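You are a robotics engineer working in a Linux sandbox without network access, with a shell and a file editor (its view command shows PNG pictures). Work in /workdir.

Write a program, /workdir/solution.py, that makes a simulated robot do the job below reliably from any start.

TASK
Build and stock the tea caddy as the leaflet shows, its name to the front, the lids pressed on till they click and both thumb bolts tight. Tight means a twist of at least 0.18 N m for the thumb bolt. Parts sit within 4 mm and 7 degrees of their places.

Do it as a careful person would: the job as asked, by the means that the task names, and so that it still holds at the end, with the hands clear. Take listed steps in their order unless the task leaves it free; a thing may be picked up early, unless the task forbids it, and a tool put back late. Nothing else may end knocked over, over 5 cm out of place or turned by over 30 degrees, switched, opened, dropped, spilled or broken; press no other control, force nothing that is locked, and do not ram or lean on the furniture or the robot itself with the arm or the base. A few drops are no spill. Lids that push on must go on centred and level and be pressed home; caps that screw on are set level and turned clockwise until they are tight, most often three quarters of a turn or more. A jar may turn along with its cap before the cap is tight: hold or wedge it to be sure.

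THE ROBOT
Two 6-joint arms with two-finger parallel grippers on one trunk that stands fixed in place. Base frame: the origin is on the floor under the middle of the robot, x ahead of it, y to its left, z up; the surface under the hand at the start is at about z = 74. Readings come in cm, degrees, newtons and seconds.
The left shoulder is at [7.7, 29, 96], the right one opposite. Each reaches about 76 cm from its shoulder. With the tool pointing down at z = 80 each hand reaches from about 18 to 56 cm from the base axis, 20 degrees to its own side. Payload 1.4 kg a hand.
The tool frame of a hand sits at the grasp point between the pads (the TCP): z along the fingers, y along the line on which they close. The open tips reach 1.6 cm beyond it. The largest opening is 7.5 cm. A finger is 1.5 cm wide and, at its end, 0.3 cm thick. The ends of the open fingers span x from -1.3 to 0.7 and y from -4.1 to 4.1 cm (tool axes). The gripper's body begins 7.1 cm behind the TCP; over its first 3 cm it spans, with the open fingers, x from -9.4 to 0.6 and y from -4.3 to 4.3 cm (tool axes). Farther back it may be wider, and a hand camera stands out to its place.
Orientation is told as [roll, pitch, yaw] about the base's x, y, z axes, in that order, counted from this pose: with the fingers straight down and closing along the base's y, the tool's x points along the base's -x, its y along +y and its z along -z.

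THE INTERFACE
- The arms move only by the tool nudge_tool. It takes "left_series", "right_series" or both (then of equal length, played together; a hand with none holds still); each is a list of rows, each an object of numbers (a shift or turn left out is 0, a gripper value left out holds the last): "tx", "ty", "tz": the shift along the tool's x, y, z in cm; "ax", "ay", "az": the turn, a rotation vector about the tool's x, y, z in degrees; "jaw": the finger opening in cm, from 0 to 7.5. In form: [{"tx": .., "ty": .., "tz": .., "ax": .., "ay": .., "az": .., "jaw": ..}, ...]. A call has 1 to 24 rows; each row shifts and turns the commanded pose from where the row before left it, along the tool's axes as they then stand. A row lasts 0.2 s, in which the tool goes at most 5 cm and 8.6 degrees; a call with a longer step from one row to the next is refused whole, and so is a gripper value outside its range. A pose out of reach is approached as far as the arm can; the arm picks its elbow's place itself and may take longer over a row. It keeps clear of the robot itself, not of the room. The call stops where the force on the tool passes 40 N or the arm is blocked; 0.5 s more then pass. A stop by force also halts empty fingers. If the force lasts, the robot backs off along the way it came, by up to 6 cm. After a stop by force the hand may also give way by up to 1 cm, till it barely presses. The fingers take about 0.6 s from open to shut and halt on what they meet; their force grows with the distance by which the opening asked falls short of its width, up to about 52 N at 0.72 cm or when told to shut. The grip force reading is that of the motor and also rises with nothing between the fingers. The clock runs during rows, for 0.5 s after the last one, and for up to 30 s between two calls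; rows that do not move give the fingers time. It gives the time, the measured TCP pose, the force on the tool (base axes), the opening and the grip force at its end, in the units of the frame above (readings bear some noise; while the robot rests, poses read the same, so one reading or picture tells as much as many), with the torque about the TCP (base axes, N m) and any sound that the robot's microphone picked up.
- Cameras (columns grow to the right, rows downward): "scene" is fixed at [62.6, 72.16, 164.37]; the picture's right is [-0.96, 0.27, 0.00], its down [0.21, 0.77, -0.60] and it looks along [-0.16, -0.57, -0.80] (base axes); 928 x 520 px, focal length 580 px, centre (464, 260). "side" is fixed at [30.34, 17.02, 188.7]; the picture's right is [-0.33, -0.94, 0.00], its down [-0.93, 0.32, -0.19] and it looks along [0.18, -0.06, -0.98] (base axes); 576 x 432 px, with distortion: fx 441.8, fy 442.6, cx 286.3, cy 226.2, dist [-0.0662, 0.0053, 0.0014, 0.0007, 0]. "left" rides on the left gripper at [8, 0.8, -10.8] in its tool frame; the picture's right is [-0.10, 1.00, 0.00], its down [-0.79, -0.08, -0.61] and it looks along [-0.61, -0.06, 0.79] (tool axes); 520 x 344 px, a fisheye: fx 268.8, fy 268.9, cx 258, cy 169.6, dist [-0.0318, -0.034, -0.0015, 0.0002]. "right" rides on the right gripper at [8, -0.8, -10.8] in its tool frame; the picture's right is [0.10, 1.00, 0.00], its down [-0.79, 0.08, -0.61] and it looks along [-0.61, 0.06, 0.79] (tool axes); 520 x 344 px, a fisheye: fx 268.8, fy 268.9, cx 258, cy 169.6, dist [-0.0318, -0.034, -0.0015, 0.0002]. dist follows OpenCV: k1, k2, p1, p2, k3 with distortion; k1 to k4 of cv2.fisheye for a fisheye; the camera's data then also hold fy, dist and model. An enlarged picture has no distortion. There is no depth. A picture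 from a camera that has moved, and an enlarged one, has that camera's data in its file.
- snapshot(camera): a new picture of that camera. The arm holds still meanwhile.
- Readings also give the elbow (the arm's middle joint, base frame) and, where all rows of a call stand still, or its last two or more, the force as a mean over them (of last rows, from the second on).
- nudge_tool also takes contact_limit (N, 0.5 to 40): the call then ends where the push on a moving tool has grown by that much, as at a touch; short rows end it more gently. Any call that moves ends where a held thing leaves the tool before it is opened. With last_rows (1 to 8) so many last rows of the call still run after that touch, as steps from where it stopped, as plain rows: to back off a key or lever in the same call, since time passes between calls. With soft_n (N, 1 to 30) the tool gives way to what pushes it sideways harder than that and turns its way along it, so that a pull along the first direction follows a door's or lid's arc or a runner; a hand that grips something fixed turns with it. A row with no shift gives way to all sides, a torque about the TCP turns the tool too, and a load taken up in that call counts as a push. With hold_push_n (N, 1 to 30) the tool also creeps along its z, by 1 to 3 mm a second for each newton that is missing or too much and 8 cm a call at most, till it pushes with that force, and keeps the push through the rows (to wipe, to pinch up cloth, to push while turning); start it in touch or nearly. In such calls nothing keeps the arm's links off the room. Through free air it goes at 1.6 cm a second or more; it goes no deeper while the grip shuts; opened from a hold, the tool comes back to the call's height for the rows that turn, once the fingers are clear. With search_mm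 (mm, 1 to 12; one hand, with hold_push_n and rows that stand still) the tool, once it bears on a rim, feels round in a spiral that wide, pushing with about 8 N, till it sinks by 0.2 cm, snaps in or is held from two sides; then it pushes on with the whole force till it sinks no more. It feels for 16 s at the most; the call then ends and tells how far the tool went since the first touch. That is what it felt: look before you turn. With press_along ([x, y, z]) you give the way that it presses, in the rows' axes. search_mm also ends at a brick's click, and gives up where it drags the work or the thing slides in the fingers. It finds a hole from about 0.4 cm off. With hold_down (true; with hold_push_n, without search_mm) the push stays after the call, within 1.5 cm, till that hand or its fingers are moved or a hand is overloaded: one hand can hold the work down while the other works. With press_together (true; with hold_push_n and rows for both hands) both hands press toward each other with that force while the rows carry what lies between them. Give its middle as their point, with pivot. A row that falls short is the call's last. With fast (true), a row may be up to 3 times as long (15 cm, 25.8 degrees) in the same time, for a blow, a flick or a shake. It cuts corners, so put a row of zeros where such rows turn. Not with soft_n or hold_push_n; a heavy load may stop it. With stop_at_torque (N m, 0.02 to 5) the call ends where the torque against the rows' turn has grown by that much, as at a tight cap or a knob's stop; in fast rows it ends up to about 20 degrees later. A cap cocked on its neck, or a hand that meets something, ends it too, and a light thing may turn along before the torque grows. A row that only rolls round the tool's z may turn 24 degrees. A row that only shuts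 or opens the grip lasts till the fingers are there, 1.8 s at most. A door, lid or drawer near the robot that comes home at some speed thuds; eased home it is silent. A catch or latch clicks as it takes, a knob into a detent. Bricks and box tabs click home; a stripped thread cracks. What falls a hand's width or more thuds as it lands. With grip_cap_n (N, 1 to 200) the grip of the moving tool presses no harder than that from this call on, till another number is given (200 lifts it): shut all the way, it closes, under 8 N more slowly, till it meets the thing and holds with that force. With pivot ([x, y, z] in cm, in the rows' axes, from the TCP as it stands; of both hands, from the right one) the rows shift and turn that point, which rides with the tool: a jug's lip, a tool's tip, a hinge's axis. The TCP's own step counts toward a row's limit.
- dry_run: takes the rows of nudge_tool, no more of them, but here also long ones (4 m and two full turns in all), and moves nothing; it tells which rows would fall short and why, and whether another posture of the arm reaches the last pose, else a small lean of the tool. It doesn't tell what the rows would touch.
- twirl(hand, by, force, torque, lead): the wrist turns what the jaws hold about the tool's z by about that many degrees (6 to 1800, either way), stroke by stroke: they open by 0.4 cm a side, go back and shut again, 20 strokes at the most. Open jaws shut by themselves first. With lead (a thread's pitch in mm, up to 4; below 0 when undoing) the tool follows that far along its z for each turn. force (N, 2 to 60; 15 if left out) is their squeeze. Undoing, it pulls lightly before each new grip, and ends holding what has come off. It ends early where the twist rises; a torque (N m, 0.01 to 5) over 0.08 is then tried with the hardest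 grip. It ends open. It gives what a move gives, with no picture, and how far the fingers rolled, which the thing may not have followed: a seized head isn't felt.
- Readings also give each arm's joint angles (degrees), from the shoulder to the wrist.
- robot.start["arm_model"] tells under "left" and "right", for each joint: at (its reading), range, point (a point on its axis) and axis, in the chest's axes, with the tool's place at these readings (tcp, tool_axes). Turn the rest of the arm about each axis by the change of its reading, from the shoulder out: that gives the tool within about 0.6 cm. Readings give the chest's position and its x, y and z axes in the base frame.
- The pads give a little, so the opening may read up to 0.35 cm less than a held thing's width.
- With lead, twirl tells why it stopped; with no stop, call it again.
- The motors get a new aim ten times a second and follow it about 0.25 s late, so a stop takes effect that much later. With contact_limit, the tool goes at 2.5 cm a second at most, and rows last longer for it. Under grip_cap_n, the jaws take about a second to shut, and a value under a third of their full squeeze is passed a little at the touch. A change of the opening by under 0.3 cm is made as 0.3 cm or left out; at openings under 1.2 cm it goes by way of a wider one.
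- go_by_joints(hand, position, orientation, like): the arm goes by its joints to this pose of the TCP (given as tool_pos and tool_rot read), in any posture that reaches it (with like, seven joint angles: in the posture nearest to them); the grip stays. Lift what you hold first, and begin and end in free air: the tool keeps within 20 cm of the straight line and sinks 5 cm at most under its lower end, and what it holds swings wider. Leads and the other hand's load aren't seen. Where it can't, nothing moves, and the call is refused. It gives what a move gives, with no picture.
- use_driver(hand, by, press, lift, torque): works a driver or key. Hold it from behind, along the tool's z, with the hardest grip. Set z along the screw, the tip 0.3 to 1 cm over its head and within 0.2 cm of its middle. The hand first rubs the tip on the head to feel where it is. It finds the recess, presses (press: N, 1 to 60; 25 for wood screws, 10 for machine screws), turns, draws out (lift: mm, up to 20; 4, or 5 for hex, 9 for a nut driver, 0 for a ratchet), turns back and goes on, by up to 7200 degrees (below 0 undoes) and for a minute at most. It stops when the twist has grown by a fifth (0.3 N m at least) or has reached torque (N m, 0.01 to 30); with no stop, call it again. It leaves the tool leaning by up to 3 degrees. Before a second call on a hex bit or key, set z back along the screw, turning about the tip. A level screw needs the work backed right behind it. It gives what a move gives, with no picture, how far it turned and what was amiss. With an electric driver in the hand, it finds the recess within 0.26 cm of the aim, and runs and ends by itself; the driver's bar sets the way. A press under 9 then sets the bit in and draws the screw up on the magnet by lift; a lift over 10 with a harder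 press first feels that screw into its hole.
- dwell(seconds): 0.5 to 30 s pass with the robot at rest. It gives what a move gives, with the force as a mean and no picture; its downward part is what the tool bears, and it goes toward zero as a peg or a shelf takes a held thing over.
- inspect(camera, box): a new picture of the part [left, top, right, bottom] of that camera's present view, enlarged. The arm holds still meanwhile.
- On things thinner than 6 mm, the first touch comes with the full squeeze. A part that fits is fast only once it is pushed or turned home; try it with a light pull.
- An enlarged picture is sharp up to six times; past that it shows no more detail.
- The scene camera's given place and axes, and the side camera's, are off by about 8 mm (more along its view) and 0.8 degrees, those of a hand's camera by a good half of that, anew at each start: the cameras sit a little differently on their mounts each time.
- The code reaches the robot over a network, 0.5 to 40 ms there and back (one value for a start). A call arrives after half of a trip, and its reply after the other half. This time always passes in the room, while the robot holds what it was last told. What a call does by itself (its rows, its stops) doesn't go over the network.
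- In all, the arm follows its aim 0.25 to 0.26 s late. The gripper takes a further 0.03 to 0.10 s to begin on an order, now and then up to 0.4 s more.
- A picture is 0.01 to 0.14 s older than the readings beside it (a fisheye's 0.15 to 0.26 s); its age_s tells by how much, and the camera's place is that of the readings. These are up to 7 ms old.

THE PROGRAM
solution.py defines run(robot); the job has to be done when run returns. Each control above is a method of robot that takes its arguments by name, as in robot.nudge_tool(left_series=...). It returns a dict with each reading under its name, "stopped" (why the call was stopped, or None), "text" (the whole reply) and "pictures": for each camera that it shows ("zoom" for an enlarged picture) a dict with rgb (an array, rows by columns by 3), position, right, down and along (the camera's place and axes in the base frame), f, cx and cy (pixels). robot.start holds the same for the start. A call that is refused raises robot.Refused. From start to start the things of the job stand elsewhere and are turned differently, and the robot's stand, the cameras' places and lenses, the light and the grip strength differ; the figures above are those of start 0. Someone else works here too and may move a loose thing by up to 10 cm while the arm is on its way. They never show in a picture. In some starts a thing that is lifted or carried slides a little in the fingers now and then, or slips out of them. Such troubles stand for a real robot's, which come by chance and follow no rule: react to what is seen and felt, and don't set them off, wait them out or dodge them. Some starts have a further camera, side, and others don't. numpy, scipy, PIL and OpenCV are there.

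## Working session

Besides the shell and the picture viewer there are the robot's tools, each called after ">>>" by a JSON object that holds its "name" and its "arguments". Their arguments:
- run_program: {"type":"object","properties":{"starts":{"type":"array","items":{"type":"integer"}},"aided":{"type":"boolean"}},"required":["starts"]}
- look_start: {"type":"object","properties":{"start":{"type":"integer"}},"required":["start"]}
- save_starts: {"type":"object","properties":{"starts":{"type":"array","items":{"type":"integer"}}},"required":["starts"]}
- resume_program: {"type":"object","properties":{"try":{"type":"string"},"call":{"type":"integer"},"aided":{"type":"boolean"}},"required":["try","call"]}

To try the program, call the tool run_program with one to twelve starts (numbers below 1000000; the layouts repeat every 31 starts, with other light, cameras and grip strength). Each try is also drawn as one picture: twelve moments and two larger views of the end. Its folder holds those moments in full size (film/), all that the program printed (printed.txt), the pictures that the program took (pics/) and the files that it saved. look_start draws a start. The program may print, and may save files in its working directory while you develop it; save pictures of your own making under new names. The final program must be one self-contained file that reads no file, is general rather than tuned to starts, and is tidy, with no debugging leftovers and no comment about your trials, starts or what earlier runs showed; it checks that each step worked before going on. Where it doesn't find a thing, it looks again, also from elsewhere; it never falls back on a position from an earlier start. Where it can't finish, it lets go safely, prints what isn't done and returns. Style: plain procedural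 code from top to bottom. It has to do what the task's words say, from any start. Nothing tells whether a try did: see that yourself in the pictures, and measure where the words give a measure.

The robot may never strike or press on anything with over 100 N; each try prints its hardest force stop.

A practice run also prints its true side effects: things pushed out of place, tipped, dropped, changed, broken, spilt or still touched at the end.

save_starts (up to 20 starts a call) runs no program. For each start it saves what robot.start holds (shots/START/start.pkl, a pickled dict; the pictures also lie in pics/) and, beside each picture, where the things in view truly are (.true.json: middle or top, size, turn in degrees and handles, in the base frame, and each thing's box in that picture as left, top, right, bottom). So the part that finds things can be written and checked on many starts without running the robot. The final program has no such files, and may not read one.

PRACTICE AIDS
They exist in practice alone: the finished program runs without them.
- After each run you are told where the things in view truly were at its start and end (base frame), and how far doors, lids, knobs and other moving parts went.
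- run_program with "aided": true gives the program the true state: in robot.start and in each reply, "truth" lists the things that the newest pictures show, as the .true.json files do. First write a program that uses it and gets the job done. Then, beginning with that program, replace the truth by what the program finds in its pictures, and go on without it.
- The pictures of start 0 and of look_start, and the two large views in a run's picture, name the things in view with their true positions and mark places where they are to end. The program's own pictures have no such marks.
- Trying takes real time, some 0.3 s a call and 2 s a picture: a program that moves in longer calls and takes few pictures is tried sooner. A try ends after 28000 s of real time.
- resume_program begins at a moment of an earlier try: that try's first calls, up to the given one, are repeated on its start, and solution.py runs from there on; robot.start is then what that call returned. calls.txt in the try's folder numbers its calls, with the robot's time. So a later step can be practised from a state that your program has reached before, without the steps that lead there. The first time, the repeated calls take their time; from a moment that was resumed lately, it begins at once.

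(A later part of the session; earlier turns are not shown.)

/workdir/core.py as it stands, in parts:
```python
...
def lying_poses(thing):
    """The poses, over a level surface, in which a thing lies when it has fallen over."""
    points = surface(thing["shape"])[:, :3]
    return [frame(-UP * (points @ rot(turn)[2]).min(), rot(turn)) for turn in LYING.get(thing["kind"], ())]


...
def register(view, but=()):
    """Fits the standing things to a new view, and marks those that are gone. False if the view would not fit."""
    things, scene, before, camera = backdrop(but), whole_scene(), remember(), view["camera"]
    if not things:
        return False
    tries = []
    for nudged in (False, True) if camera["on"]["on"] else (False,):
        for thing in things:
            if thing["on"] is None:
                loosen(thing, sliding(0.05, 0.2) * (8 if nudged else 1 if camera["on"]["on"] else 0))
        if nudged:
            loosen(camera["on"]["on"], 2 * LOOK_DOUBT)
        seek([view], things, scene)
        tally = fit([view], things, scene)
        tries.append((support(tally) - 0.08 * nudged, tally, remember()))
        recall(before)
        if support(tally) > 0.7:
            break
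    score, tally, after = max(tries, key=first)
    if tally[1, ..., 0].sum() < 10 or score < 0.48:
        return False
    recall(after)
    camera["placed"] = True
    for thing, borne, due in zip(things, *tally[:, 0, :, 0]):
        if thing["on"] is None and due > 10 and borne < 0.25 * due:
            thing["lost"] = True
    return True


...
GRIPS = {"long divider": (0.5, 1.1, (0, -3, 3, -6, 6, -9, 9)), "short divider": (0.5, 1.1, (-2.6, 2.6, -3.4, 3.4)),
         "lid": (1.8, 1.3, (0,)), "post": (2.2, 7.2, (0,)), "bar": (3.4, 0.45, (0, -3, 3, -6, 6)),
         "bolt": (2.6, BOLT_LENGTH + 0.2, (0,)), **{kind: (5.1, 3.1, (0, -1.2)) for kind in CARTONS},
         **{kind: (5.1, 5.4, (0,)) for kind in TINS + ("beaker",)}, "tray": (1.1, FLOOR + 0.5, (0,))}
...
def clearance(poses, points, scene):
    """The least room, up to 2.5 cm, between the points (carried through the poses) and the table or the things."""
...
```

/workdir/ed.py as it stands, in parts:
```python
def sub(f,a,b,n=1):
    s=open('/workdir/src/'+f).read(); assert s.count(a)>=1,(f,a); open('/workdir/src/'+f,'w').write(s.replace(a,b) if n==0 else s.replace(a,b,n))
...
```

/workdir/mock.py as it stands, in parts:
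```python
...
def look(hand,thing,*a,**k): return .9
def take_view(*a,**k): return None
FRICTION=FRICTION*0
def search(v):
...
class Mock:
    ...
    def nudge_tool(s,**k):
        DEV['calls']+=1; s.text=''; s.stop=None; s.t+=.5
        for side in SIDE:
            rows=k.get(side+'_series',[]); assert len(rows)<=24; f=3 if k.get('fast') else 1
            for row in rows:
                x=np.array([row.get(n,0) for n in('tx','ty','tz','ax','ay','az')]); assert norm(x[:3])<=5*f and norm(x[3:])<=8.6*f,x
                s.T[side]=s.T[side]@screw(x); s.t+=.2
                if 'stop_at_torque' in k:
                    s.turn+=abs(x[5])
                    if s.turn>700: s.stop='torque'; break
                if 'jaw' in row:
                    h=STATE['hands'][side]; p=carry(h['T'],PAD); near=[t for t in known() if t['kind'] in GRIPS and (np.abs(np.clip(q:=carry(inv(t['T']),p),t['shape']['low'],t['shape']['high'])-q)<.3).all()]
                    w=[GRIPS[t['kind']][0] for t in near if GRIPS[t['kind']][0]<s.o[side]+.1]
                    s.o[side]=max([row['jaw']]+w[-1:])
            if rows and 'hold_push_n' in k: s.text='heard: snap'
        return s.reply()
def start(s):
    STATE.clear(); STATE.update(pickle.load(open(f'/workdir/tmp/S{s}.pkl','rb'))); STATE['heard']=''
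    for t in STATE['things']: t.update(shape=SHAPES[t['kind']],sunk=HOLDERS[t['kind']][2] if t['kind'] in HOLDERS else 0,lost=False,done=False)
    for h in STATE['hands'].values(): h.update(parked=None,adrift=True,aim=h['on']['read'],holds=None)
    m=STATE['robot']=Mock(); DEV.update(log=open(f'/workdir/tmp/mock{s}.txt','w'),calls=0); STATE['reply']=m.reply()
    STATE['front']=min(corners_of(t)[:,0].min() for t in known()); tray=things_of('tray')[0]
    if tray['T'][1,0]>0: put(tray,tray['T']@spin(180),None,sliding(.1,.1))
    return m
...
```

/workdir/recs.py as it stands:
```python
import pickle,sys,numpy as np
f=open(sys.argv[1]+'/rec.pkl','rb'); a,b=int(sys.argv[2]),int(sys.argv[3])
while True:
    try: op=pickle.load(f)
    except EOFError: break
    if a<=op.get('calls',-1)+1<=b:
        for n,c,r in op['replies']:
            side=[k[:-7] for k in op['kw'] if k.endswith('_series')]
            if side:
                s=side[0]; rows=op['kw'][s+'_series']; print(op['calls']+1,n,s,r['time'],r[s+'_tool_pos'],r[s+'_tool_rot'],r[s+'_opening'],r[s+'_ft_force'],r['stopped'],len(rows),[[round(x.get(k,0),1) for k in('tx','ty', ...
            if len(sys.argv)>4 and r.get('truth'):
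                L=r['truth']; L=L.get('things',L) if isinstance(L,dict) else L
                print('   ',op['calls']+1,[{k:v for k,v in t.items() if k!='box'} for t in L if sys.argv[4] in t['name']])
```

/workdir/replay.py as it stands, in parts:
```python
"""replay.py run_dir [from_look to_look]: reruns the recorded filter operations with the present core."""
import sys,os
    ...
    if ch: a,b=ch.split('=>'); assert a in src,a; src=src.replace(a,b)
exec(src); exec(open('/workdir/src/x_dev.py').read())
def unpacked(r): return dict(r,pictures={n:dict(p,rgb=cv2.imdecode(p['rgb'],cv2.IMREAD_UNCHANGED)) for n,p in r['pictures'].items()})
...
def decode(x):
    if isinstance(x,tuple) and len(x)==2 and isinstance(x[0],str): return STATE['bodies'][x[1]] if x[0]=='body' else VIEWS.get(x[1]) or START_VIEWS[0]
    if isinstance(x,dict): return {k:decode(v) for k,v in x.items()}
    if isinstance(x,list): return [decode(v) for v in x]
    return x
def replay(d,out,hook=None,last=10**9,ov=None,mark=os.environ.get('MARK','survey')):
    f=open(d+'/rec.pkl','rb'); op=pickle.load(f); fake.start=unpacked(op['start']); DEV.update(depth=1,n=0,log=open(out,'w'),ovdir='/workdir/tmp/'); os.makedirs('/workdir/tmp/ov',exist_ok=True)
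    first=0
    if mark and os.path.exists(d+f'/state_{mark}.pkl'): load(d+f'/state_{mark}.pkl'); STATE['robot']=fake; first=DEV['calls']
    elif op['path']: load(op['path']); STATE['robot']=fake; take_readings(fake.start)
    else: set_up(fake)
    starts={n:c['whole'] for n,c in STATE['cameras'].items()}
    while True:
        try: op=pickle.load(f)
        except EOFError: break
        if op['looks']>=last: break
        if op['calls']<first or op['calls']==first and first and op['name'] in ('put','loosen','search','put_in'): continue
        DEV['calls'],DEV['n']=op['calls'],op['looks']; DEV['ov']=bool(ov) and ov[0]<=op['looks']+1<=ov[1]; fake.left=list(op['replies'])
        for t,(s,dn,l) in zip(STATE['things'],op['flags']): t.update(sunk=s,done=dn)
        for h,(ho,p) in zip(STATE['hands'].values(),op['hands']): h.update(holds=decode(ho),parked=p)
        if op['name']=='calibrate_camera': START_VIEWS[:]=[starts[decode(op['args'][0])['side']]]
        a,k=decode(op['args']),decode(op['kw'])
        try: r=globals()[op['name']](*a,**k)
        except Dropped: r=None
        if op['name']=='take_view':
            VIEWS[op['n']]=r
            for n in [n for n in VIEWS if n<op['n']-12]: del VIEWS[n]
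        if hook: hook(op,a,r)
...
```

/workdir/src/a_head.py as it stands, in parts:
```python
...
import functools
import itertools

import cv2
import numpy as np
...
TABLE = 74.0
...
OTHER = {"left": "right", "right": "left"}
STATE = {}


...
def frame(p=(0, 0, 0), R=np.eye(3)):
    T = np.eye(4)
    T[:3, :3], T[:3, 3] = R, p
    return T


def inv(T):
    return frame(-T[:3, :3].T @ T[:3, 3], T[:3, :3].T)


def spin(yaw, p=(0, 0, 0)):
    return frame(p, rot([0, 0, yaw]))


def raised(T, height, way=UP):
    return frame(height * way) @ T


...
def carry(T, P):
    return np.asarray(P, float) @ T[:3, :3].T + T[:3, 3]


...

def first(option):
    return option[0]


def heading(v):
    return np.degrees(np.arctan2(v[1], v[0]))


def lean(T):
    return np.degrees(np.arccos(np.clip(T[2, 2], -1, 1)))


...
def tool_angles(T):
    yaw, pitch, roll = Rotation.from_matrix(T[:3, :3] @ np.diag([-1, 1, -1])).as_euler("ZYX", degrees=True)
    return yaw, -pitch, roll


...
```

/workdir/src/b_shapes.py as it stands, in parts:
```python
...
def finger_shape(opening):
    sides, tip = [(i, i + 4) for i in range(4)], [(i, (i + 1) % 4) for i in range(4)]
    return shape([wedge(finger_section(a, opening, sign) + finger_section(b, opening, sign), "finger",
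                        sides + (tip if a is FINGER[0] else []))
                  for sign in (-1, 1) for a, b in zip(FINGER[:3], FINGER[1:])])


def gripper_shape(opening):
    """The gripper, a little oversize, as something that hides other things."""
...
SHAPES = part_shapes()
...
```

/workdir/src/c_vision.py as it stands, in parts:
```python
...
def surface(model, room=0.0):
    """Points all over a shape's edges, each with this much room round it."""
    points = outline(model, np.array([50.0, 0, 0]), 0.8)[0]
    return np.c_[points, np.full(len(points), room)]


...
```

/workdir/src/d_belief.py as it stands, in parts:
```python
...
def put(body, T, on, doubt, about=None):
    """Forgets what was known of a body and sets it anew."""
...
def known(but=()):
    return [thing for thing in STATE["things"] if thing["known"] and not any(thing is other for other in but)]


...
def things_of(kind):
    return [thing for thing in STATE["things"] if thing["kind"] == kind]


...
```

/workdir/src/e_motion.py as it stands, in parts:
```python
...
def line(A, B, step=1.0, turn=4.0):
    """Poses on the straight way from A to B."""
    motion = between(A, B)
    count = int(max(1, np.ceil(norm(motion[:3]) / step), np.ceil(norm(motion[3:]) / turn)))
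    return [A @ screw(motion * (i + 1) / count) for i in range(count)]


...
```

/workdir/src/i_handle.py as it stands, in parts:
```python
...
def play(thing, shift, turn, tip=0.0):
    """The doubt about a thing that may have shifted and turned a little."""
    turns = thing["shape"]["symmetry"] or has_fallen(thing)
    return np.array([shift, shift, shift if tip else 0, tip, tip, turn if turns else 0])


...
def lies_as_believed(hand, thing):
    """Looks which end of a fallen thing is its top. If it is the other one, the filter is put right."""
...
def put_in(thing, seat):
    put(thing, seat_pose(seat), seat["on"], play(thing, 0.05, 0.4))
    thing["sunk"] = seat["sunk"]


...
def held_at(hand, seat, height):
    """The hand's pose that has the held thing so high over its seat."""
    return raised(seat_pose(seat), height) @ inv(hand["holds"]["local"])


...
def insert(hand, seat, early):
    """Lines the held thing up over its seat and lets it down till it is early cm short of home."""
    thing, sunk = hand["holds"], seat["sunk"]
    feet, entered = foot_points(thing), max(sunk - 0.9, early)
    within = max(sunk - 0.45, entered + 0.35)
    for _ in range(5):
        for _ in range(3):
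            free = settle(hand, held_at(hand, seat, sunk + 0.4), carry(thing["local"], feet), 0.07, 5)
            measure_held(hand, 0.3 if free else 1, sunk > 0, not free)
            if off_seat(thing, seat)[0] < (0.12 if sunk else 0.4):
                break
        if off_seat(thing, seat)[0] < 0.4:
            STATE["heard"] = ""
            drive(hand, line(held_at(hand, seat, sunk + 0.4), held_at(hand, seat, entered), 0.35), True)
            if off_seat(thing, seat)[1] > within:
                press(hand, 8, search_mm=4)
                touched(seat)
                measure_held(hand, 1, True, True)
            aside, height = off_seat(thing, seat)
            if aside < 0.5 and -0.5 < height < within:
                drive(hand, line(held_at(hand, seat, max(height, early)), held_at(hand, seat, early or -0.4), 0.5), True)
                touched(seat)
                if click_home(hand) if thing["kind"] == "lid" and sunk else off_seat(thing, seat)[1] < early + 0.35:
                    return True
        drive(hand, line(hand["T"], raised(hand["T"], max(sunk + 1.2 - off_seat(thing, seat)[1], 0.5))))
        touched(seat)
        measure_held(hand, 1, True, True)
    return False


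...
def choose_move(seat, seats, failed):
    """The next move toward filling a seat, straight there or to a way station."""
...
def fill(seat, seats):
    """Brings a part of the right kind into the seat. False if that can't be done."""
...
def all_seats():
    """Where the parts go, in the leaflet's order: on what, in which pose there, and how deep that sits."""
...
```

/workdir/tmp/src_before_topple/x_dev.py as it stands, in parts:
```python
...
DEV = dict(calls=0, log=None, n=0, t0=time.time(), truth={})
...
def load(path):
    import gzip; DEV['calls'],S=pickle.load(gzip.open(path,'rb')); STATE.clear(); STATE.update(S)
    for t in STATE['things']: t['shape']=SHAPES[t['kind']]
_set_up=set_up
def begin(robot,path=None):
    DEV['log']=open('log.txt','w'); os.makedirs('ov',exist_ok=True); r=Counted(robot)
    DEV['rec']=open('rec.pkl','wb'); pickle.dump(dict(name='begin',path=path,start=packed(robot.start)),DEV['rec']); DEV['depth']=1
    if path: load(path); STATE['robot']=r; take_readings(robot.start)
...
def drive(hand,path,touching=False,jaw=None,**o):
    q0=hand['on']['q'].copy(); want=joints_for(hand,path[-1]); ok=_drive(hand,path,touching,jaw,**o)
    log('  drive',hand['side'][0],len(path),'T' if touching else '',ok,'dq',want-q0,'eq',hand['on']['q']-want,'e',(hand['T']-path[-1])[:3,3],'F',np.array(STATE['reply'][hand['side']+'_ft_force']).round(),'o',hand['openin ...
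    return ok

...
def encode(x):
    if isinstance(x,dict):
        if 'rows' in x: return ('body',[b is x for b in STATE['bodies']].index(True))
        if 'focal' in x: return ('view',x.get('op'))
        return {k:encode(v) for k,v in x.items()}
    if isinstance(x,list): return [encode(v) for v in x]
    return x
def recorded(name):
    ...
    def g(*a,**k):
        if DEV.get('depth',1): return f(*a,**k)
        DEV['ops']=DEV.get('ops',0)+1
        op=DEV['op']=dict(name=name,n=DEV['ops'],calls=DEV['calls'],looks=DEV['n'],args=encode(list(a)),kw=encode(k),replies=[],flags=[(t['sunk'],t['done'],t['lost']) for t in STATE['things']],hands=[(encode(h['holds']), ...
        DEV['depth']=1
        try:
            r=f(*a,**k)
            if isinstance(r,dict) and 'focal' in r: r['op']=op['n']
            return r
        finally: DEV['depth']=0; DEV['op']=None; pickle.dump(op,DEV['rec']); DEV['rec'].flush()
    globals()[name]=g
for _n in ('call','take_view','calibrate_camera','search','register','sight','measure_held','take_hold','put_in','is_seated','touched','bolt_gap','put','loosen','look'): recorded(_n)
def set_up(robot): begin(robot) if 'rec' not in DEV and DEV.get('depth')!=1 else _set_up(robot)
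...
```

```bash
cd /workdir; cat > tmp/p.py <<'EOF'
from ed import *
sub('a_head.py','''def first(option):
    return option[0]


''','')
sub('a_head.py','import itertools\n','import itertools\nimport operator\n')
sub('a_head.py','STATE = {}\n','FIRST = operator.itemgetter(0)\nSTATE = {}\n')
import glob
for f in glob.glob('src/[a-w]*.py'):
    s=open(f).read(); open(f,'w').write(s.replace('key=first','key=FIRST'))
sub('i_handle.py','''                drive(hand, line(held_at(hand, seat, max(height, early)), held_at(hand, seat, early or -0.4), 0.5), True)
''','''                home = held_at(hand, seat, early or -0.4)
                drive(hand, line(held_at(hand, seat, max(height, early)), home, 0.5), True)
''')
s=open('mock.py').read()
s=s.replace("w=[GRIPS[t['kind']][0] for t in near if GRIPS[t['kind']][0]<s.o[side]+.1]","w=[h['width'] for t in near if h['width']<s.o[side]+.1]")
s=s.replace("def take_view(*a,**k): return None","def take_view(*a,**k): return None\ndef lies_as_believed(*a): return True")
s=s.replace("holds=None)\n","holds=None,width=0)\n    for h in STATE['hands'].values(): h['shape']=gripper_shape(7.5)\n")
s=s.replace("-q)<.3)","-q)<.6)")
open('mock.py','w').write(s)
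sub('x_dev.py',"    for t in STATE['things']: t['shape']=SHAPES[t['kind']]\n","    for t in STATE['things']: t['shape']=SHAPES[t['kind']]\n    for h in STATE['hands'].values(): h.setdefault('width',0); h['shape']=gripper_shape(h['opening'])\n    for b in STATE['bodies']:\n        if b['kind']=='fingers': b['shape']=finger_shape(7.5)\n")
sub('x_dev.py',"hands=[(encode(h['holds']),h['parked']) for h in STATE['hands'].values()])","hands=[(encode(h['holds']),h['parked']) for h in STATE['hands'].values()],widths=[h['width'] for h in STATE['hands'].values()])")
sub('x_dev.py',"'sight','measure_held'","'sight','lies_as_believed','measure_held'")
s=open('replay.py').read()
s=s.replace("        a,k=decode(op['args']),decode(op['kw'])\n","        a,k=decode(op['args']),decode(op['kw'])\n        for h,w in zip(STATE['hands'].values(),op.get('widths',())): h['width']=w\n        if op['name']=='take_hold' and 'widths' not in op: a[0]['width']=GRIPS[a[1]['kind']][0]\n")
open('replay.py','w').write(s)
EOF
PYTHONPATH=. python3 tmp/p.py; ./build.sh e2.py; export OMP_NUM_THREADS=1; ls tmp/S*.pkl
cat > t34.py <<'EOF'
import sys
args=sys.argv[1:]; sys.argv=sys.argv[:1]; __name__='x'
exec(open('mock.py').read())
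rng=np.random.default_rng(int(args[0]))
for kind in args[1:]:
  for trial in range(6):
    s=int(rng.integers(20)); m=start(s); seats=all_seats()
    k=[i for i,x in enumerate(seats) if x['kind']==kind]; k=k[rng.integers(len(k))]
    for seat in seats[:k]:
        t=[t for t in things_of(seat['kind']) if not t['done']][0]; put_in(t,seat); t['done']=True
    t=[t for t in things_of(kind) if not t['done']][0]; p0=t['T'][:3,3].copy()
    for o in things_of(kind):
        if o is not t and not o['done']: o['known']=False
    for _ in range(200):
        p=np.r_[p0[:2]+rng.normal(size=2)*6,TABLE]; L=lying_poses(t); R=L[rng.integers(len(L))]
        T=spin(rng.uniform(0,360),p)@frame(-carry(R,t['shape']['middle'])*[1,1,0])@R
        if p[0]>24 and clearance([raised(T,.9)],surface(t['shape'],.8),known([t]))>0: break
    put(t,T,None,play(t,.1,1)); t['sunk']=0; t0=time.time()
    mv=choose_move(seats[k],seats,[]); t1=time.time()-t0
    ok=fill(seats[k],seats) if mv['cost']<np.inf else False
    print(kind,s,p[:2].round(),'head %.0f'%heading(T[:,2] if 'div' not in kind else T[:,0]),'cost %.1f'%mv['cost'],mv.get('hand',{}).get('side'),mv.get('seat') is seats[k],np.round(tool_angles(mv['end'])) if 'end' in mv else '','lean %.0f'%lean(mv['end']@inv(mv['G'])) if 'end' in mv else '',ok,DEV['calls'],'%.0fs %.0fs'%(t1,time.time()-t0),flush=True)
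EOF
(python3 t34.py 1 "short divider" "black tea" post lid > tmp/o1.txt 2>&1 &  python3 t34.py 2 "long divider" beaker bolt bar > tmp/o2.txt 2>&1; wait); cat tmp/o1.txt tmp/o2.txt
```

```text
tmp/S0.pkl
tmp/S1.pkl
tmp/S10.pkl
tmp/S13.pkl
tmp/S14.pkl
tmp/S18.pkl
tmp/S2.pkl
tmp/S3.pkl
tmp/S4.pkl
tmp/S5.pkl
tmp/S6.pkl
tmp/S8.pkl
Traceback (most recent call last):
  File "/workdir/t34.py", line 7, in <module>
    s=int(rng.integers(20)); m=start(s); seats=all_seats()
                               ~~~~~^^^
  File "<string>", line 35, in start
FileNotFoundError: [Errno 2] No such file or directory: '/workdir/tmp/S9.pkl'
Traceback (most recent call last):
  File "/workdir/t34.py", line 7, in <module>
    s=int(rng.integers(20)); m=start(s); seats=all_seats()
                               ~~~~~^^^
  File "<string>", line 35, in start
FileNotFoundError: [Errno 2] No such file or directory: '/workdir/tmp/S16.pkl'
```

```bash
cd /workdir; export OMP_NUM_THREADS=1; sed -i 's/s=int(rng.integers(20))/s=int(rng.choice([0,1,2,3,4,5,6,8,10,13,14,18]))/' t34.py
(timeout 560 python3 t34.py 1 "short divider" "black tea" post lid > tmp/o1.txt 2>&1 &  timeout 560 python3 t34.py 2 "long divider" beaker bolt bar > tmp/o2.txt 2>&1; wait); cat tmp/o1.txt tmp/o2.txt
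```

```text
short divider 5 [ 39. -23.] head 100 cost 1.6 right True [-0.  6. 75.] lean 16 True 23 4s 10s
short divider 10 [ 72. -22.] head -111 cost inf None False   False 0 0s 0s
short divider 6 [ 58. -14.] head -27 cost 4.1 right False [120.   6. -50.] lean 40 False 23 2s 11s
short divider 10 [ 73. -16.] head 47 cost inf None False   False 0 0s 0s
short divider 10 [71. -4.] head -76 cost inf None False   False 0 0s 0s
short divider 2 [ 68. -16.] head -175 cost 4.7 right True [-20.  28.  75.] lean 31 False 81 2s 17s
black tea 0 [55. 38.] head -39 cost 2.4 left False [-120.   72.   25.] lean 27 True 37 1s 4s
black tea 13 [74. 36.] head 91 cost inf None False   False 0 0s 0s
black tea 1 [58. 45.] head 84 cost 2.9 left False [-120.   72.   50.] lean 34 True 38 1s 4s
black tea 1 [52. 50.] head 72 cost 2.3 left False [-120.   72.   50.] lean 26 True 38 1s 4s
black tea 13 [68. 26.] head 58 cost inf None False   False 0 0s 0s
black tea 8 [40. 44.] head 88 cost 1.8 left True [-40.  72. -25.] lean 27 True 23 1s 3s
post 13 [ 38. -24.] head 174 cost 1.2 right True [-40. -60.  25.] lean 21 True 21 1s 2s
post 13 [ 45. -21.] head -106 cost 1.3 right True [-40. -60.  25.] lean 21 True 22 2s 5s
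post 18 [ 50. -41.] head 120 cost 1.5 right True [-40. -60.  25.] lean 21 True 22 0s 3s
post 10 [ 48. -23.] head 139 cost 1.3 right True [-20. -60.  50.] lean 25 True 23 6s 15s
post 6 [ 36. -48.] head -47 cost 1.2 right True [120.  72. -25.] lean 27 True 23 1s 4s
post 14 [ 35. -24.] head -101 cost 1.5 right True [-40. -60.  25.] lean 21 True 23 2s 6s
lid 1 [46. 44.] head 22 cost 1.9 left True [ -0.  72. -75.] lean 64 True 25 1s 2s
Traceback (most recent call last):
  File "/workdir/t34.py", line 20, in <module>
    ok=fill(seats[k],seats) if mv['cost']<np.inf else False
       ~~~~^^^^^^^^^^^^^^^^
  File "<string>", line 1918, in fill
  File "<string>", line 1474, in relocate
  File "<string>", line 1463, in survey
  File "<string>", line 1125, in calibrate_camera
  File "<string>", line 71, in fit
  File "<string>", line 649, in fit
  File "<string>", line 453, in edges
TypeError: 'NoneType' object is not subscriptable
long divider 14 [32. 22.] head 40 cost 3.1 left True [ 60.   6. -75.] lean 16 False 81 1s 13s
long divider 3 [ 40. -12.] head -102 cost 2.1 right True [-20.  28.  75.] lean 31 True 27 3s 8s
long divider 6 [32. 18.] head -173 cost 3.1 left True [-120.  -16.   75.] lean 22 True 25 1s 5s
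long divider 6 [35. -2.] head -150 cost inf None False   False 0 0s 0s
long divider 14 [46. 15.] head 116 cost inf None False   False 0 0s 0s
long divider 6 [33. 11.] head -169 cost inf None False   False 0 0s 0s
beaker 6 [34. 48.] head 5 cost 1.2 left True [-120.   72.   50.] lean 26 True 23 1s 3s
beaker 5 [52. 37.] head 53 cost 1.4 left True [-60.  72. -25.] lean 27 True 23 1s 3s
beaker 6 [39. 43.] head -87 cost 1.6 left True [ 20. -60. -50.] lean 25 True 22 1s 5s
beaker 4 [69. 39.] head -30 cost 2.9 left True [ -0.  72. -75.] lean 57 True 24 0s 2s
beaker 0 [57. 60.] head -75 cost inf None False   False 0 0s 0s
beaker 14 [53. 62.] head -145 cost 2.4 left True [ 60. -38. -25.] lean 27 True 22 1s 5s
bolt 8 [ 73. -42.] head -53 cost inf None False   False 0 0s 0s
bolt 3 [ 71. -47.] head 121 cost inf None False   False 0 0s 0s
bolt 8 [ 71. -40.] head -105 cost inf None False   False 0 0s 0s
bolt 1 [ 71. -21.] head 155 cost inf None False   False 0 0s 0s
bolt 1 [ 63. -12.] head -36 cost 2.9 right True [100.  72.  -0.] lean 53 True 23 1s 3s
bolt 10 [ 78. -23.] head 12 cost inf None False   False 0 0s 0s
bar 8 [29. -7.] head -7 cost 2.3 left True [-120.    6.   75.] lean 16 True 24 2s 5s
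bar 1 [28.  8.] head 28 cost 2.4 left True [-120.    6.   50.] lean 40 True 22 2s 5s
bar 6 [ 26. -18.] head 12 cost 2.1 left True [-120.  -16.   75.] lean 22 True 24 3s 8s
bar 6 [ 24. -12.] head 8 cost 2.0 left True [-120.  -16.   75.] lean 22 True 24 3s 7s
bar 8 [26. 13.] head 118 cost 2.8 right True [-0.  6. 75.] lean 16 True 24 2s 7s
bar 1 [30. 29.] head -8 cost 3.0 left True [  0.   6. -75.] lean 16 True 23 2s 6s
```

```bash
cd /workdir; sed -n 238,282p runs/028_start0/log.txt | cut -c1-330; python3 recs.py runs/028_start0 304 344 creamer | cut -c1-250
```

```text
300/453 PLAN creamer inf 0s
301/461   drive l 20  True dq [-36.74 -55.56  29.97  26.97   3.29   0.48] eq [-0.25 -0.38  0.21 -0.18 -0.46 -0.13] e [-0.06 -0.03  0.13] F [ 1. -0. -1.] o 7.5
302/461   find bar True [32.76  2.46] [32.73  2.53]
302/461   find long rack True [40.36  8.24] [40.31  8.23]
304/470   drive r 32  True dq [ 31.43  97.4  -76.19 -82.46  36.81   0.1 ] eq [-0.17  0.45 -1.35  1.36 -0.32 -0.05] e [ 0.04 -0.11 -0.04] F [-3.  0.  1.] o 0.0
305/470   register ['right'] False 0.00 of 0
305/470 look#65 creamer 0.83  ri0.83/72 d [ 0.16 -0.43  0.   -0.    0.    0.07] at [ 40.2   27.25   0.    -0.     0.   123.1 ] 
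306/472   drive r 3  False dq [ -0.22  10.24 -15.87   5.27  -0.11  -0.31] eq [ 0.14 -0.74  5.61 -2.36  0.23 -0.07] e [-0.87 -0.01 -2.72] F [ 3.  1. -0.] o 0.0
307/474   press 2 {} [0.74 0.05 1.91] [-1.3, 0.5, 1.7]
308/474   TEXT nudge_tool right hand out of reach, approached as far as the arm can: row 1 (row 1: joint 3 at its end (1 is at the shoulder); short by 0.1 cm and 0.0 degrees)
310/478   drive r 6  True dq [ 0.01 -3.14  1.01 -4.5  -0.03  0.08] eq [-0.03  0.84 -1.82  1.75 -0.07  0.04] e [ 0.03 -0.02 -0.27] F [ 2.  0. -2.] o 0.0
310/478   drive r 5  True dq [-0.03 -8.4   8.1   0.31 -0.02 -0.01] eq [-0.02  0.72 -1.62  1.67 -0.07  0.05] e [ 0.03 -0.02 -0.27] F [ 2.  0. -2.] o 0.0
314/478   register ['right'] False 0.00 of 0
314/478   find creamer True [ 82.45 -28.57] [ 81.62 -28.48]
314/478 PLAN creamer inf 0s
316/490   drive r 30  True dq [ 0.14 -0.53  3.48 -0.37  0.25  0.48] eq [-0.14  0.14 -1.62  1.51 -0.1   0.11] e [ 0.19 -0.15  0.53] F [-4.  0.  1.] o 0.0
317/490   register ['right'] False 0.00 of 0
317/490 look#66 creamer 0.83  ri0.83/72 d [ 0.02 -0.2   0.   -0.    0.    0.36] at [ 40.25  26.65   0.    -0.     0.   122.17] 
318/492   drive r 3  True dq [-0.06  5.22 -4.44 -0.7  -0.08 -0.24] eq [ 0.1  -0.62  0.62  0.22 -0.14  0.12] e [-0.02  0.15  0.16] F [-3.  0.  2.] o 0.0
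319/494   press 2 {} [ 0.27  0.07 -0.72] [0.6, -0.2, 0.9]
320/494   TEXT nudge_tool the right forearm leant on something, up to 8 N
322/502   drive r 3  True dq [-0.06 -0.97 -0.66 -1.5  -0.05 -0.11] eq [ 0.11  0.15 -0.12  1.08  0.32  0.27] e [-0.17 -0.   -0.5 ] F [ 0.  0. -1.] o 0.0
322/502   drive r 5  True dq [-0.04 -7.04  3.62  3.43 -0.04 -0.01] eq [ 0.11  0.15 -0.12  1.08  0.32  0.27] e [-0.17 -0.   -0.5 ] F [ 0.  0. -1.] o 0.0
326/502   find stand False [ 45.   -31.12] 
326/502   find creamer True [ 71.43 -24.15] [ 78.73 -27.49]
326/502 PLAN creamer inf 1s
330/527   drive r 2  True dq [-0.05  1.74 -2.02  2.12  0.17 -0.4 ] eq [0.06 0.04 0.68 0.27 0.2  0.1 ] e [-0.26  0.02 -0.65] F [1. 0. 1.] o 0.0
330/527   drive r 57  True dq [-13.68  18.28 -62.61  61.71 -13.   144.28] eq [ 0.04  0.39  0.17  0.38  0.2  -0.  ] e [-0.26  0.02 -0.65] F [1. 0. 1.] o 0.0
331/527   register ['right'] False 0.00 of 0
331/527 look#67 creamer 0.76  ri0.76/76 d [ 0.05 -0.24  0.    0.    0.   -0.14] at [ 39.14  23.84   0.     0.     0.   131.37] 
334/531   drive r 1  True dq [-0.18  1.47 -3.41  1.69  0.18 -0.18] eq [-0.1  -1.34  5.06 -4.17 -0.19  0.19] e [-0.06 -0.07 -0.86] F [ 1. -1.  4.] o 0.0
334/531   drive r 1  True dq [ 0.1   3.05 -7.06  4.08  0.28  0.08] eq [-0.09 -1.34  5.06 -4.16 -0.2   0.2 ] e [-0.06 -0.07 -0.86] F [ 1. -1.  4.] o 0.0
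334/531   drive r 2  True dq [ -0.22   6.84 -10.09   2.24  -0.24  -0.24] eq [-0.09 -1.35  5.06 -4.15 -0.2   0.21] e [-0.06 -0.07 -0.86] F [ 1. -1.  4.] o 0.0
336/532   TEXT nudge_tool stopped in row 2 (right hand): the arm was blocked (hand on something outside); the commanded pose is now the measured one
336/533   drive r 1  False dq [-0.21  2.15 -2.9   0.92  0.02 -0.24] eq [-0.1  -1.09  6.16 -5.86 -0.53  0.37] e [-0.03  0.02 -1.41] F [3. 1. 0.] o 0.0
336/533   drive r 1  False dq [ 0.1   1.33 -5.06  4.18  0.19 -0.18] eq [-0.1  -1.1   6.16 -5.85 -0.54  0.37] e [-0.03  0.02 -1.41] F [3. 1. 0.] o 0.0
337/535   press 2 {} [0.42 0.04 0.62] [-0.8, 0.6, 2.5]
338/535   TEXT nudge_tool the right forearm leant on something, up to 8 N
339/540   TEXT nudge_tool the right forearm leant on something, up to 8 N
340/542   drive r 3  True dq [ 0.3  -1.14 -2.09  1.06  0.04 -0.01] eq [-0.16  0.31 -0.28  0.48 -0.1  -0.14] e [-0.08 -0.14 -0.3 ] F [ 1.  0. -1.] o 0.0
340/542   drive r 4  True dq [-0.02 -5.7   0.93  4.78 -0.01 -0.01] eq [-0.16  0.31 -0.27  0.48 -0.1  -0.14] e [-0.08 -0.14 -0.3 ] F [ 1.  0. -1.] o 0.0
344/542   register ['right'] False 0.00 of 0
344/542   find stand True [ 45.02 -31.12] [ 42.82 -32.23]
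344/542   find creamer True [ 70.09 -34.59] [ 75.38 -30.33]
344/542 PLAN creamer 4.0 right [24. 60. -0.] [-0.   -0.    4.16] direct 4s
304 nudge_tool right 470.3 [80.18, -28.21, 81.06] [-66.4, -16.1, 82.3] 0.0 [-3.1, 0.0, 0.9] None 9 [[0.0, 0.0, 0.0], [0.6, 2.0, 0.8], [0.5, 1.6, 0.7], [0.5, 1.5, 0.6], [0.5, 1.5, 0.6], [0.2, 0.7, 0.6], [0.5, 1.5, 0.6], [0.5, 1.5, 0.6], [0.0, 0.0, 0.0
    304 [{'name': 'creamer carton', 'centre': [80.9, -28.8, 76.3], 'size': [5.1, 5.1, 4.6], 'yaw': -55.0, 'tilt': 0, 'foot_top_z': [74.0, 78.6]}]
    305 [{'name': 'creamer carton', 'centre': [80.9, -28.8, 76.3], 'size': [5.1, 5.1, 4.6], 'yaw': -55.0, 'tilt': 0, 'foot_top_z': [74.0, 78.6]}]
306 nudge_tool right 472.2 [79.73, -28.4, 76.27] [-64.3, -15.2, 81.7] 0.0 [3.3, 1.0, -0.3] None 4 [[0.1, 0.9, 0.4], [0.6, 0.4, 0.4], [0.8, 2.7, 0.5], [0.0, 0.0, 0.0]]
    306 [{'name': 'creamer carton', 'centre': [80.9, -28.8, 76.3], 'size': [5.1, 5.1, 4.6], 'yaw': -55.0, 'tilt': 0, 'foot_top_z': [74.0, 78.6]}]
307 nudge_tool right 474.0 [80.54, -28.34, 78.15] [-68.0, -15.8, 82.9] 0.0 [-1.3, 0.5, 1.7] None 6 [[0, 0, 0.0], [0, 0, 0.0], [0, 0, 0.0], [0, 0, 0.0], [0, 0, 0.0], [0, 0, 0.0]]
    307 [{'name': 'creamer carton', 'centre': [81.0, -28.8, 76.3], 'size': [5.1, 5.1, 4.6], 'yaw': -55.0, 'tilt': 0, 'foot_top_z': [74.0, 78.6]}]
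308 nudge_tool right 474.7 [80.74, -28.28, 79.26] [-70.2, -16.3, 83.5] 0.0 [1.7, 1.5, 1.1] None 20 [[-0.2, 0.2, -0.5], [-0.2, 0.2, -0.5], [-0.2, 0.2, -0.5], [-0.2, 0.2, -0.5], [-0.2, 0.2, -0.5], [-0.2, 0.2, -0.5], [-0.2, 0.2, -0.5], [-0.2, 0.2, -0.5]
    308 [{'name': 'creamer carton', 'centre': [80.6, -28.8, 76.3], 'size': [5.1, 5.1, 4.6], 'yaw': -56.0, 'tilt': 0, 'foot_top_z': [74.0, 78.6]}]
309 nudge_tool right 476.5 [79.36, -28.46, 78.48] [-63.5, -14.7, 81.7] 0.0 [-1.4, 0.3, -0.5] None 6 [[-0.5, -1.5, -0.4], [-0.2, -0.7, -0.3], [-0.1, -0.5, -0.3], [-0.2, -0.7, -0.3], [-0.2, -0.7, -0.3], [0.0, 0.0, 0.0]]
    309 [{'name': 'creamer carton', 'centre': [80.5, -28.8, 76.3], 'size': [5.1, 5.1, 4.6], 'yaw': -56.0, 'tilt': 0, 'foot_top_z': [74.0, 78.6]}]
310 nudge_tool right 478.4 [80.71, -28.32, 83.01] [-69.4, -16.2, 83.3] 0.0 [2.4, 0.5, -1.5] None 7 [[-0.2, -0.6, -0.1], [-0.3, -0.8, -0.1], [-0.3, -0.8, -0.1], [-0.3, -0.8, -0.1], [-0.2, -0.7, -0.1], [-0.6, -1.7, -0.1], [0.0, 0.0, 0.0]]
    310 [{'name': 'creamer carton', 'centre': [80.5, -28.8, 76.3], 'size': [5.1, 5.1, 4.6], 'yaw': -56.0, 'tilt': 0, 'foot_top_z': [74.0, 78.6]}]
    311 [{'name': 'creamer carton', 'centre': [80.5, -28.8, 76.3], 'size': [5.1, 5.1, 4.6], 'yaw': -56.0, 'tilt': 0, 'foot_top_z': [74.0, 78.6]}]
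    312 [{'name': 'creamer carton', 'centre': [80.5, -28.8, 76.3], 'size': [5.1, 5.1, 4.6], 'yaw': -56.0, 'tilt': 0, 'foot_top_z': [74.0, 78.6]}]
    313 [{'name': 'creamer carton', 'centre': [80.5, -28.8, 76.3], 'size': [5.1, 5.1, 4.6], 'yaw': -56.0, 'tilt': 0, 'foot_top_z': [74.0, 78.6]}]
    314 [{'name': 'creamer carton', 'centre': [80.5, -28.8, 76.3], 'size': [5.1, 5.1, 4.6], 'yaw': -56.0, 'tilt': 0, 'foot_top_z': [74.0, 78.6]}]
315 nudge_tool right 488.5 [79.85, -28.31, 92.06] [-67.5, -16.3, 82.5] 0.0 [1.1, 0.3, 0.5] None 24 [[-0.2, -0.7, -0.6], [-0.5, -1.8, -0.7], [-0.8, -2.6, -0.8], [-0.6, -1.8, -0.7], [-0.6, -1.8, -0.7], [0.0, 0.0, 0.0], [0.5, 1.5, -2.5], [0.4, 0.9, -2.6
    315 [{'name': 'creamer carton', 'centre': [80.5, -28.8, 76.3], 'size': [5.1, 5.1, 4.6], 'yaw': -56.0, 'tilt': 0, 'foot_top_z': [74.0, 78.6]}]
316 nudge_tool right 490.5 [80.07, -28.41, 81.55] [-66.7, -16.1, 82.2] 0.0 [-3.9, 0.2, 0.8] None 7 [[0.5, 1.5, 0.6], [0.5, 1.5, 0.6], [0.5, 1.5, 0.6], [0.2, 0.7, 0.6], [0.5, 1.5, 0.6], [0.5, 1.5, 0.6], [0.0, 0.0, 0.0]]
    316 [{'name': 'creamer carton', 'centre': [80.5, -28.8, 76.3], 'size': [5.1, 5.1, 4.6], 'yaw': -56.0, 'tilt': 0, 'foot_top_z': [74.0, 78.6]}]
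    317 [{'name': 'creamer carton', 'centre': [80.5, -28.8, 76.3], 'size': [5.1, 5.1, 4.6], 'yaw': -56.0, 'tilt': 0, 'foot_top_z': [74.0, 78.6]}]
318 nudge_tool right 492.2 [80.04, -28.31, 79.0] [-66.4, -16.0, 82.4] 0.0 [-3.4, 0.2, 2.1] None 4 [[0.0, 0.6, 0.3], [0.3, 0.8, 0.3], [0.1, 0.9, 0.4], [0.0, 0.0, 0.0]]
    318 [{'name': 'creamer carton', 'centre': [80.5, -28.8, 76.3], 'size': [5.1, 5.1, 4.6], 'yaw': -56.0, 'tilt': 0, 'foot_top_z': [74.0, 78.6]}]
319 nudge_tool right 493.9 [80.34, -28.22, 78.29] [-67.7, -16.3, 82.8] 0.0 [0.6, -0.2, 0.9] None 6 [[0, 0, 0.0], [0, 0, 0.0], [0, 0, 0.0], [0, 0, 0.0], [0, 0, 0.0], [0, 0, 0.0]]
    319 [{'name': 'creamer carton', 'centre': [80.5, -28.8, 76.3], 'size': [5.1, 5.1, 4.6], 'yaw': -56.0, 'tilt': 0, 'foot_top_z': [74.0, 78.6]}]
320 nudge_tool right 498.5 [69.89, -23.82, 75.23] [-70.5, -16.7, 84.1] 0.0 [1.4, 0.1, 0.2] None 20 [[-0.2, 0.2, -0.5], [-0.2, 0.2, -0.5], [-0.2, 0.2, -0.5], [-0.2, 0.2, -0.5], [-0.2, 0.2, -0.5], [-0.2, 0.2, -0.5], [-0.2, 0.2, -0.5], [-0.2, 0.2, -0.5]
    320 [{'name': 'creamer carton', 'centre': [77.3, -27.8, 76.3], 'size': [5.1, 5.1, 4.6], 'yaw': -47.0, 'tilt': 0, 'foot_top_z': [74.0, 78.6]}]
321 nudge_tool right 500.2 [69.0, -23.99, 77.2] [-67.4, -15.8, 83.2] 0.0 [2.4, 0.3, -0.6] None 6 [[-0.4, -1.1, -0.4], [-0.2, -0.7, -0.3], [-0.2, -0.7, -0.3], [-0.2, -0.7, -0.3], [-0.2, -0.7, -0.3], [0.0, 0.0, 0.0]]
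    321 [{'name': 'creamer carton', 'centre': [77.3, -27.8, 76.3], 'size': [5.1, 5.1, 4.6], 'yaw': -47.0, 'tilt': 0, 'foot_top_z': [74.0, 78.6]}]
322 nudge_tool right 501.6 [69.68, -23.86, 78.73] [-69.4, -16.5, 83.5] 0.0 [0.2, 0.2, -1.0] None 4 [[-0.6, -1.5, 0.2], [-0.3, -0.7, 0.0], [-0.3, -0.7, 0.0], [0.0, 0.0, 0.0]]
    322 [{'name': 'creamer carton', 'centre': [77.3, -27.8, 76.3], 'size': [5.1, 5.1, 4.6], 'yaw': -47.0, 'tilt': 0, 'foot_top_z': [74.0, 78.6]}]
    323 [{'name': 'creamer carton', 'centre': [77.3, -27.8, 76.3], 'size': [5.1, 5.1, 4.6], 'yaw': -47.0, 'tilt': 0, 'foot_top_z': [74.0, 78.6]}]
    324 [{'name': 'creamer carton', 'centre': [77.3, -27.8, 76.3], 'size': [5.1, 5.1, 4.6], 'yaw': -47.0, 'tilt': 0, 'foot_top_z': [74.0, 78.6]}]
    325 [{'name': 'creamer carton', 'centre': [77.3, -27.8, 76.3], 'size': [5.1, 5.1, 4.6], 'yaw': -47.0, 'tilt': 0, 'foot_top_z': [74.0, 78.6]}]
    326 [{'name': 'creamer carton', 'centre': [77.3, -27.8, 76.3], 'size': [5.1, 5.1, 4.6], 'yaw': -47.0, 'tilt': 0, 'foot_top_z': [74.0, 78.6]}]
327 nudge_tool right 517.9 [57.43, -26.16, 91.57] [-23.2, -12.1, 18.5] 0.0 [-2.4, -0.5, -0.3] None 24 [[-0.1, -0.7, -0.9], [-0.6, -1.8, -0.7], [-0.6, -1.8, -0.7], [-0.6, -1.8, -0.7], [-0.7, -2.6, -0.5], [-0.6, -1.8, -0.7], [0.0, 0.0, 0.0], [0.6, 1.4,
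    327 [{'name': 'creamer carton', 'centre': [77.3, -27.8, 76.3], 'size': [5.1, 5.1, 4.6], 'yaw': -47.0, 'tilt': 0, 'foot_top_z': [74.0, 78.6]}]
328 nudge_tool right 523.2 [68.98, -27.66, 90.92] [51.8, -10.0, -82.2] 0.0 [-5.1, 0.0, -0.4] None 24 [[1.0, -0.3, -1.2], [1.0, 0.0, -0.2], [0.0, 0.2, 1.0], [0.8, -0.3, -1.0], [-0.1, -0.1, -0.5], [-0.5, 0.2, 1.6], [-0.3, -0.1, -0.9], [-0.7, 0.2, 1.2],
    328 [{'name': 'creamer carton', 'centre': [77.3, -27.8, 76.3], 'size': [5.1, 5.1, 4.6], 'yaw': -47.0, 'tilt': 0, 'foot_top_z': [74.0, 78.6]}]
329 nudge_tool right 526.0 [78.24, -27.21, 82.91] [53.7, -10.2, -82.4] 0.0 [3.5, -0.4, -1.1] None 10 [[-0.2, 1.5, 2.0], [-0.2, 1.5, 2.0], [-0.2, 1.6, 2.0], [0.0, 0.0, 0.0], [0.4, -1.8, 1.6], [0.3, -1.3, 1.3], [0.3, -1.3, 1.3], [0.2, -0.5, 1.1], [0.3,
    329 [{'name': 'creamer carton', 'centre': [77.3, -27.8, 76.3], 'size': [5.1, 5.1, 4.6], 'yaw': -47.0, 'tilt': 0, 'foot_top_z': [74.0, 78.6]}]
330 nudge_tool right 527.1 [77.58, -27.3, 80.96] [50.8, -10.2, -82.0] 0.0 [0.8, 0.5, 0.6] None 3 [[-0.1, -0.9, 0.2], [0.1, -0.6, 0.2], [0.0, 0.0, 0.0]]
    330 [{'name': 'creamer carton', 'centre': [77.3, -27.8, 76.3], 'size': [5.1, 5.1, 4.6], 'yaw': -47.0, 'tilt': 0, 'foot_top_z': [74.0, 78.6]}]
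    331 [{'name': 'creamer carton', 'centre': [77.3, -27.8, 76.3], 'size': [5.1, 5.1, 4.6], 'yaw': -47.0, 'tilt': 0, 'foot_top_z': [74.0, 78.6]}]
332 nudge_tool right 528.7 [77.94, -27.55, 79.24] [51.9, -10.3, -81.9] 0.0 [2.2, 0.0, 1.4] None 3 [[-0.1, -0.5, 0.6], [0.5, -2.3, 1.1], [0.0, 0.0, 0.0]]
    332 [{'name': 'creamer carton', 'centre': [77.4, -27.8, 76.3], 'size': [5.1, 5.1, 4.6], 'yaw': -47.0, 'tilt': 0, 'foot_top_z': [74.0, 78.6]}]
333 nudge_tool right 529.7 [77.95, -27.22, 79.34] [51.6, -10.1, -81.8] 0.0 [-2.9, -0.1, 3.0] None 2 [[0.7, -1.3, 0.4], [0.0, 0.0, 0.0]]
    333 [{'name': 'creamer carton', 'centre': [77.4, -27.8, 76.3], 'size': [5.1, 5.1, 4.6], 'yaw': -47.0, 'tilt': 0, 'foot_top_z': [74.0, 78.6]}]
334 nudge_tool right 530.6 [78.09, -27.57, 78.72] [52.3, -10.2, -82.2] 0.0 [1.4, -1.0, 4.3] None 2 [[-0.4, -1.6, 0.5], [0.0, 0.0, 0.0]]
    334 [{'name': 'creamer carton', 'centre': [77.4, -27.8, 76.3], 'size': [5.1, 5.1, 4.6], 'yaw': -47.0, 'tilt': 0, 'foot_top_z': [74.0, 78.6]}]
335 nudge_tool right 531.6 [78.09, -27.22, 80.31] [52.0, -10.2, -82.0] 0.0 [-1.1, -0.1, 5.6] None 2 [[0.9, -1.0, -0.0], [0.0, 0.0, 0.0]]
    335 [{'name': 'creamer carton', 'centre': [77.4, -27.8, 76.3], 'size': [5.1, 5.1, 4.6], 'yaw': -47.0, 'tilt': 0, 'foot_top_z': [74.0, 78.6]}]
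336 nudge_tool right 533.0 [78.11, -27.46, 78.17] [52.7, -9.9, -82.1] 0.0 [3.3, 0.7, 0.0] stopped in row 2 (right hand): the arm was blocked (hand on something outside); the commanded pose is now the measured one 2 [[-0.1, -2.3, 0.9], [0.0, 0.0, 0.0]
    336 [{'name': 'creamer carton', 'centre': [77.4, -27.8, 76.3], 'size': [5.1, 5.1, 4.6], 'yaw': -47.0, 'tilt': 0, 'foot_top_z': [74.0, 78.6]}]
337 nudge_tool right 534.8 [78.55, -27.42, 78.79] [54.6, -10.2, -82.4] 0.0 [-0.8, 0.6, 2.5] None 6 [[0, 0, 0.0], [0, 0, 0.0], [0, 0, 0.0], [0, 0, 0.0], [0, 0, 0.0], [0, 0, 0.0]]
    337 [{'name': 'creamer carton', 'centre': [77.4, -27.8, 76.3], 'size': [5.1, 5.1, 4.6], 'yaw': -47.0, 'tilt': 0, 'foot_top_z': [74.0, 78.6]}]
338 nudge_tool right 539.6 [69.53, -34.34, 76.81] [54.1, -10.7, -82.2] 0.0 [2.7, -0.1, 0.6] None 21 [[-0.3, -0.3, -0.4], [-0.3, -0.3, -0.4], [-0.3, -0.3, -0.4], [-0.3, -0.3, -0.4], [-0.3, -0.3, -0.4], [-0.3, -0.3, -0.4], [-0.3, -0.3, -0.4], [-0.3, -0
    338 [{'name': 'creamer carton', 'centre': [73.8, -30.4, 76.5], 'size': [5.1, 5.1, 4.6], 'yaw': -54.0, 'tilt': 90, 'foot_top_z': [74.0, 79.1]}]
339 nudge_tool right 541.1 [68.38, -34.48, 78.52] [52.0, -10.0, -82.1] 0.0 [1.8, -0.2, -0.6] None 5 [[-0.2, 1.1, -0.9], [-0.2, 0.8, -0.6], [-0.2, 0.8, -0.6], [-0.2, 0.8, -0.6], [0.0, 0.0, 0.0]]
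    339 [{'name': 'creamer carton', 'centre': [73.8, -30.4, 76.5], 'size': [5.1, 5.1, 4.6], 'yaw': -54.0, 'tilt': 90, 'foot_top_z': [74.0, 79.1]}]
340 nudge_tool right 542.5 [69.44, -34.49, 80.49] [53.6, -10.6, -82.1] 0.0 [0.6, 0.0, -0.8] None 4 [[-0.1, 1.5, -0.1], [-0.1, 0.8, -0.1], [-0.1, 0.8, -0.1], [0.0, 0.0, 0.0]]
    340 [{'name': 'creamer carton', 'centre': [73.8, -30.4, 76.5], 'size': [5.1, 5.1, 4.6], 'yaw': -54.0, 'tilt': 90, 'foot_top_z': [74.0, 79.1]}]
    341 [{'name': 'creamer carton', 'centre': [73.8, -30.4, 76.5], 'size': [5.1, 5.1, 4.6], 'yaw': -54.0, 'tilt': 90, 'foot_top_z': [74.0, 79.1]}]
    342 [{'name': 'creamer carton', 'centre': [73.8, -30.4, 76.5], 'size': [5.1, 5.1, 4.6], 'yaw': -54.0, 'tilt': 90, 'foot_top_z': [74.0, 79.1]}]
    343 [{'name': 'creamer carton', 'centre': [73.8, -30.4, 76.5], 'size': [5.1, 5.1, 4.6], 'yaw': -54.0, 'tilt': 90, 'foot_top_z': [74.0, 79.1]}]
    344 [{'name': 'creamer carton', 'centre': [73.8, -30.4, 76.5], 'size': [5.1, 5.1, 4.6], 'yaw': -54.0, 'tilt': 90, 'foot_top_z': [74.0, 79.1]}]
```

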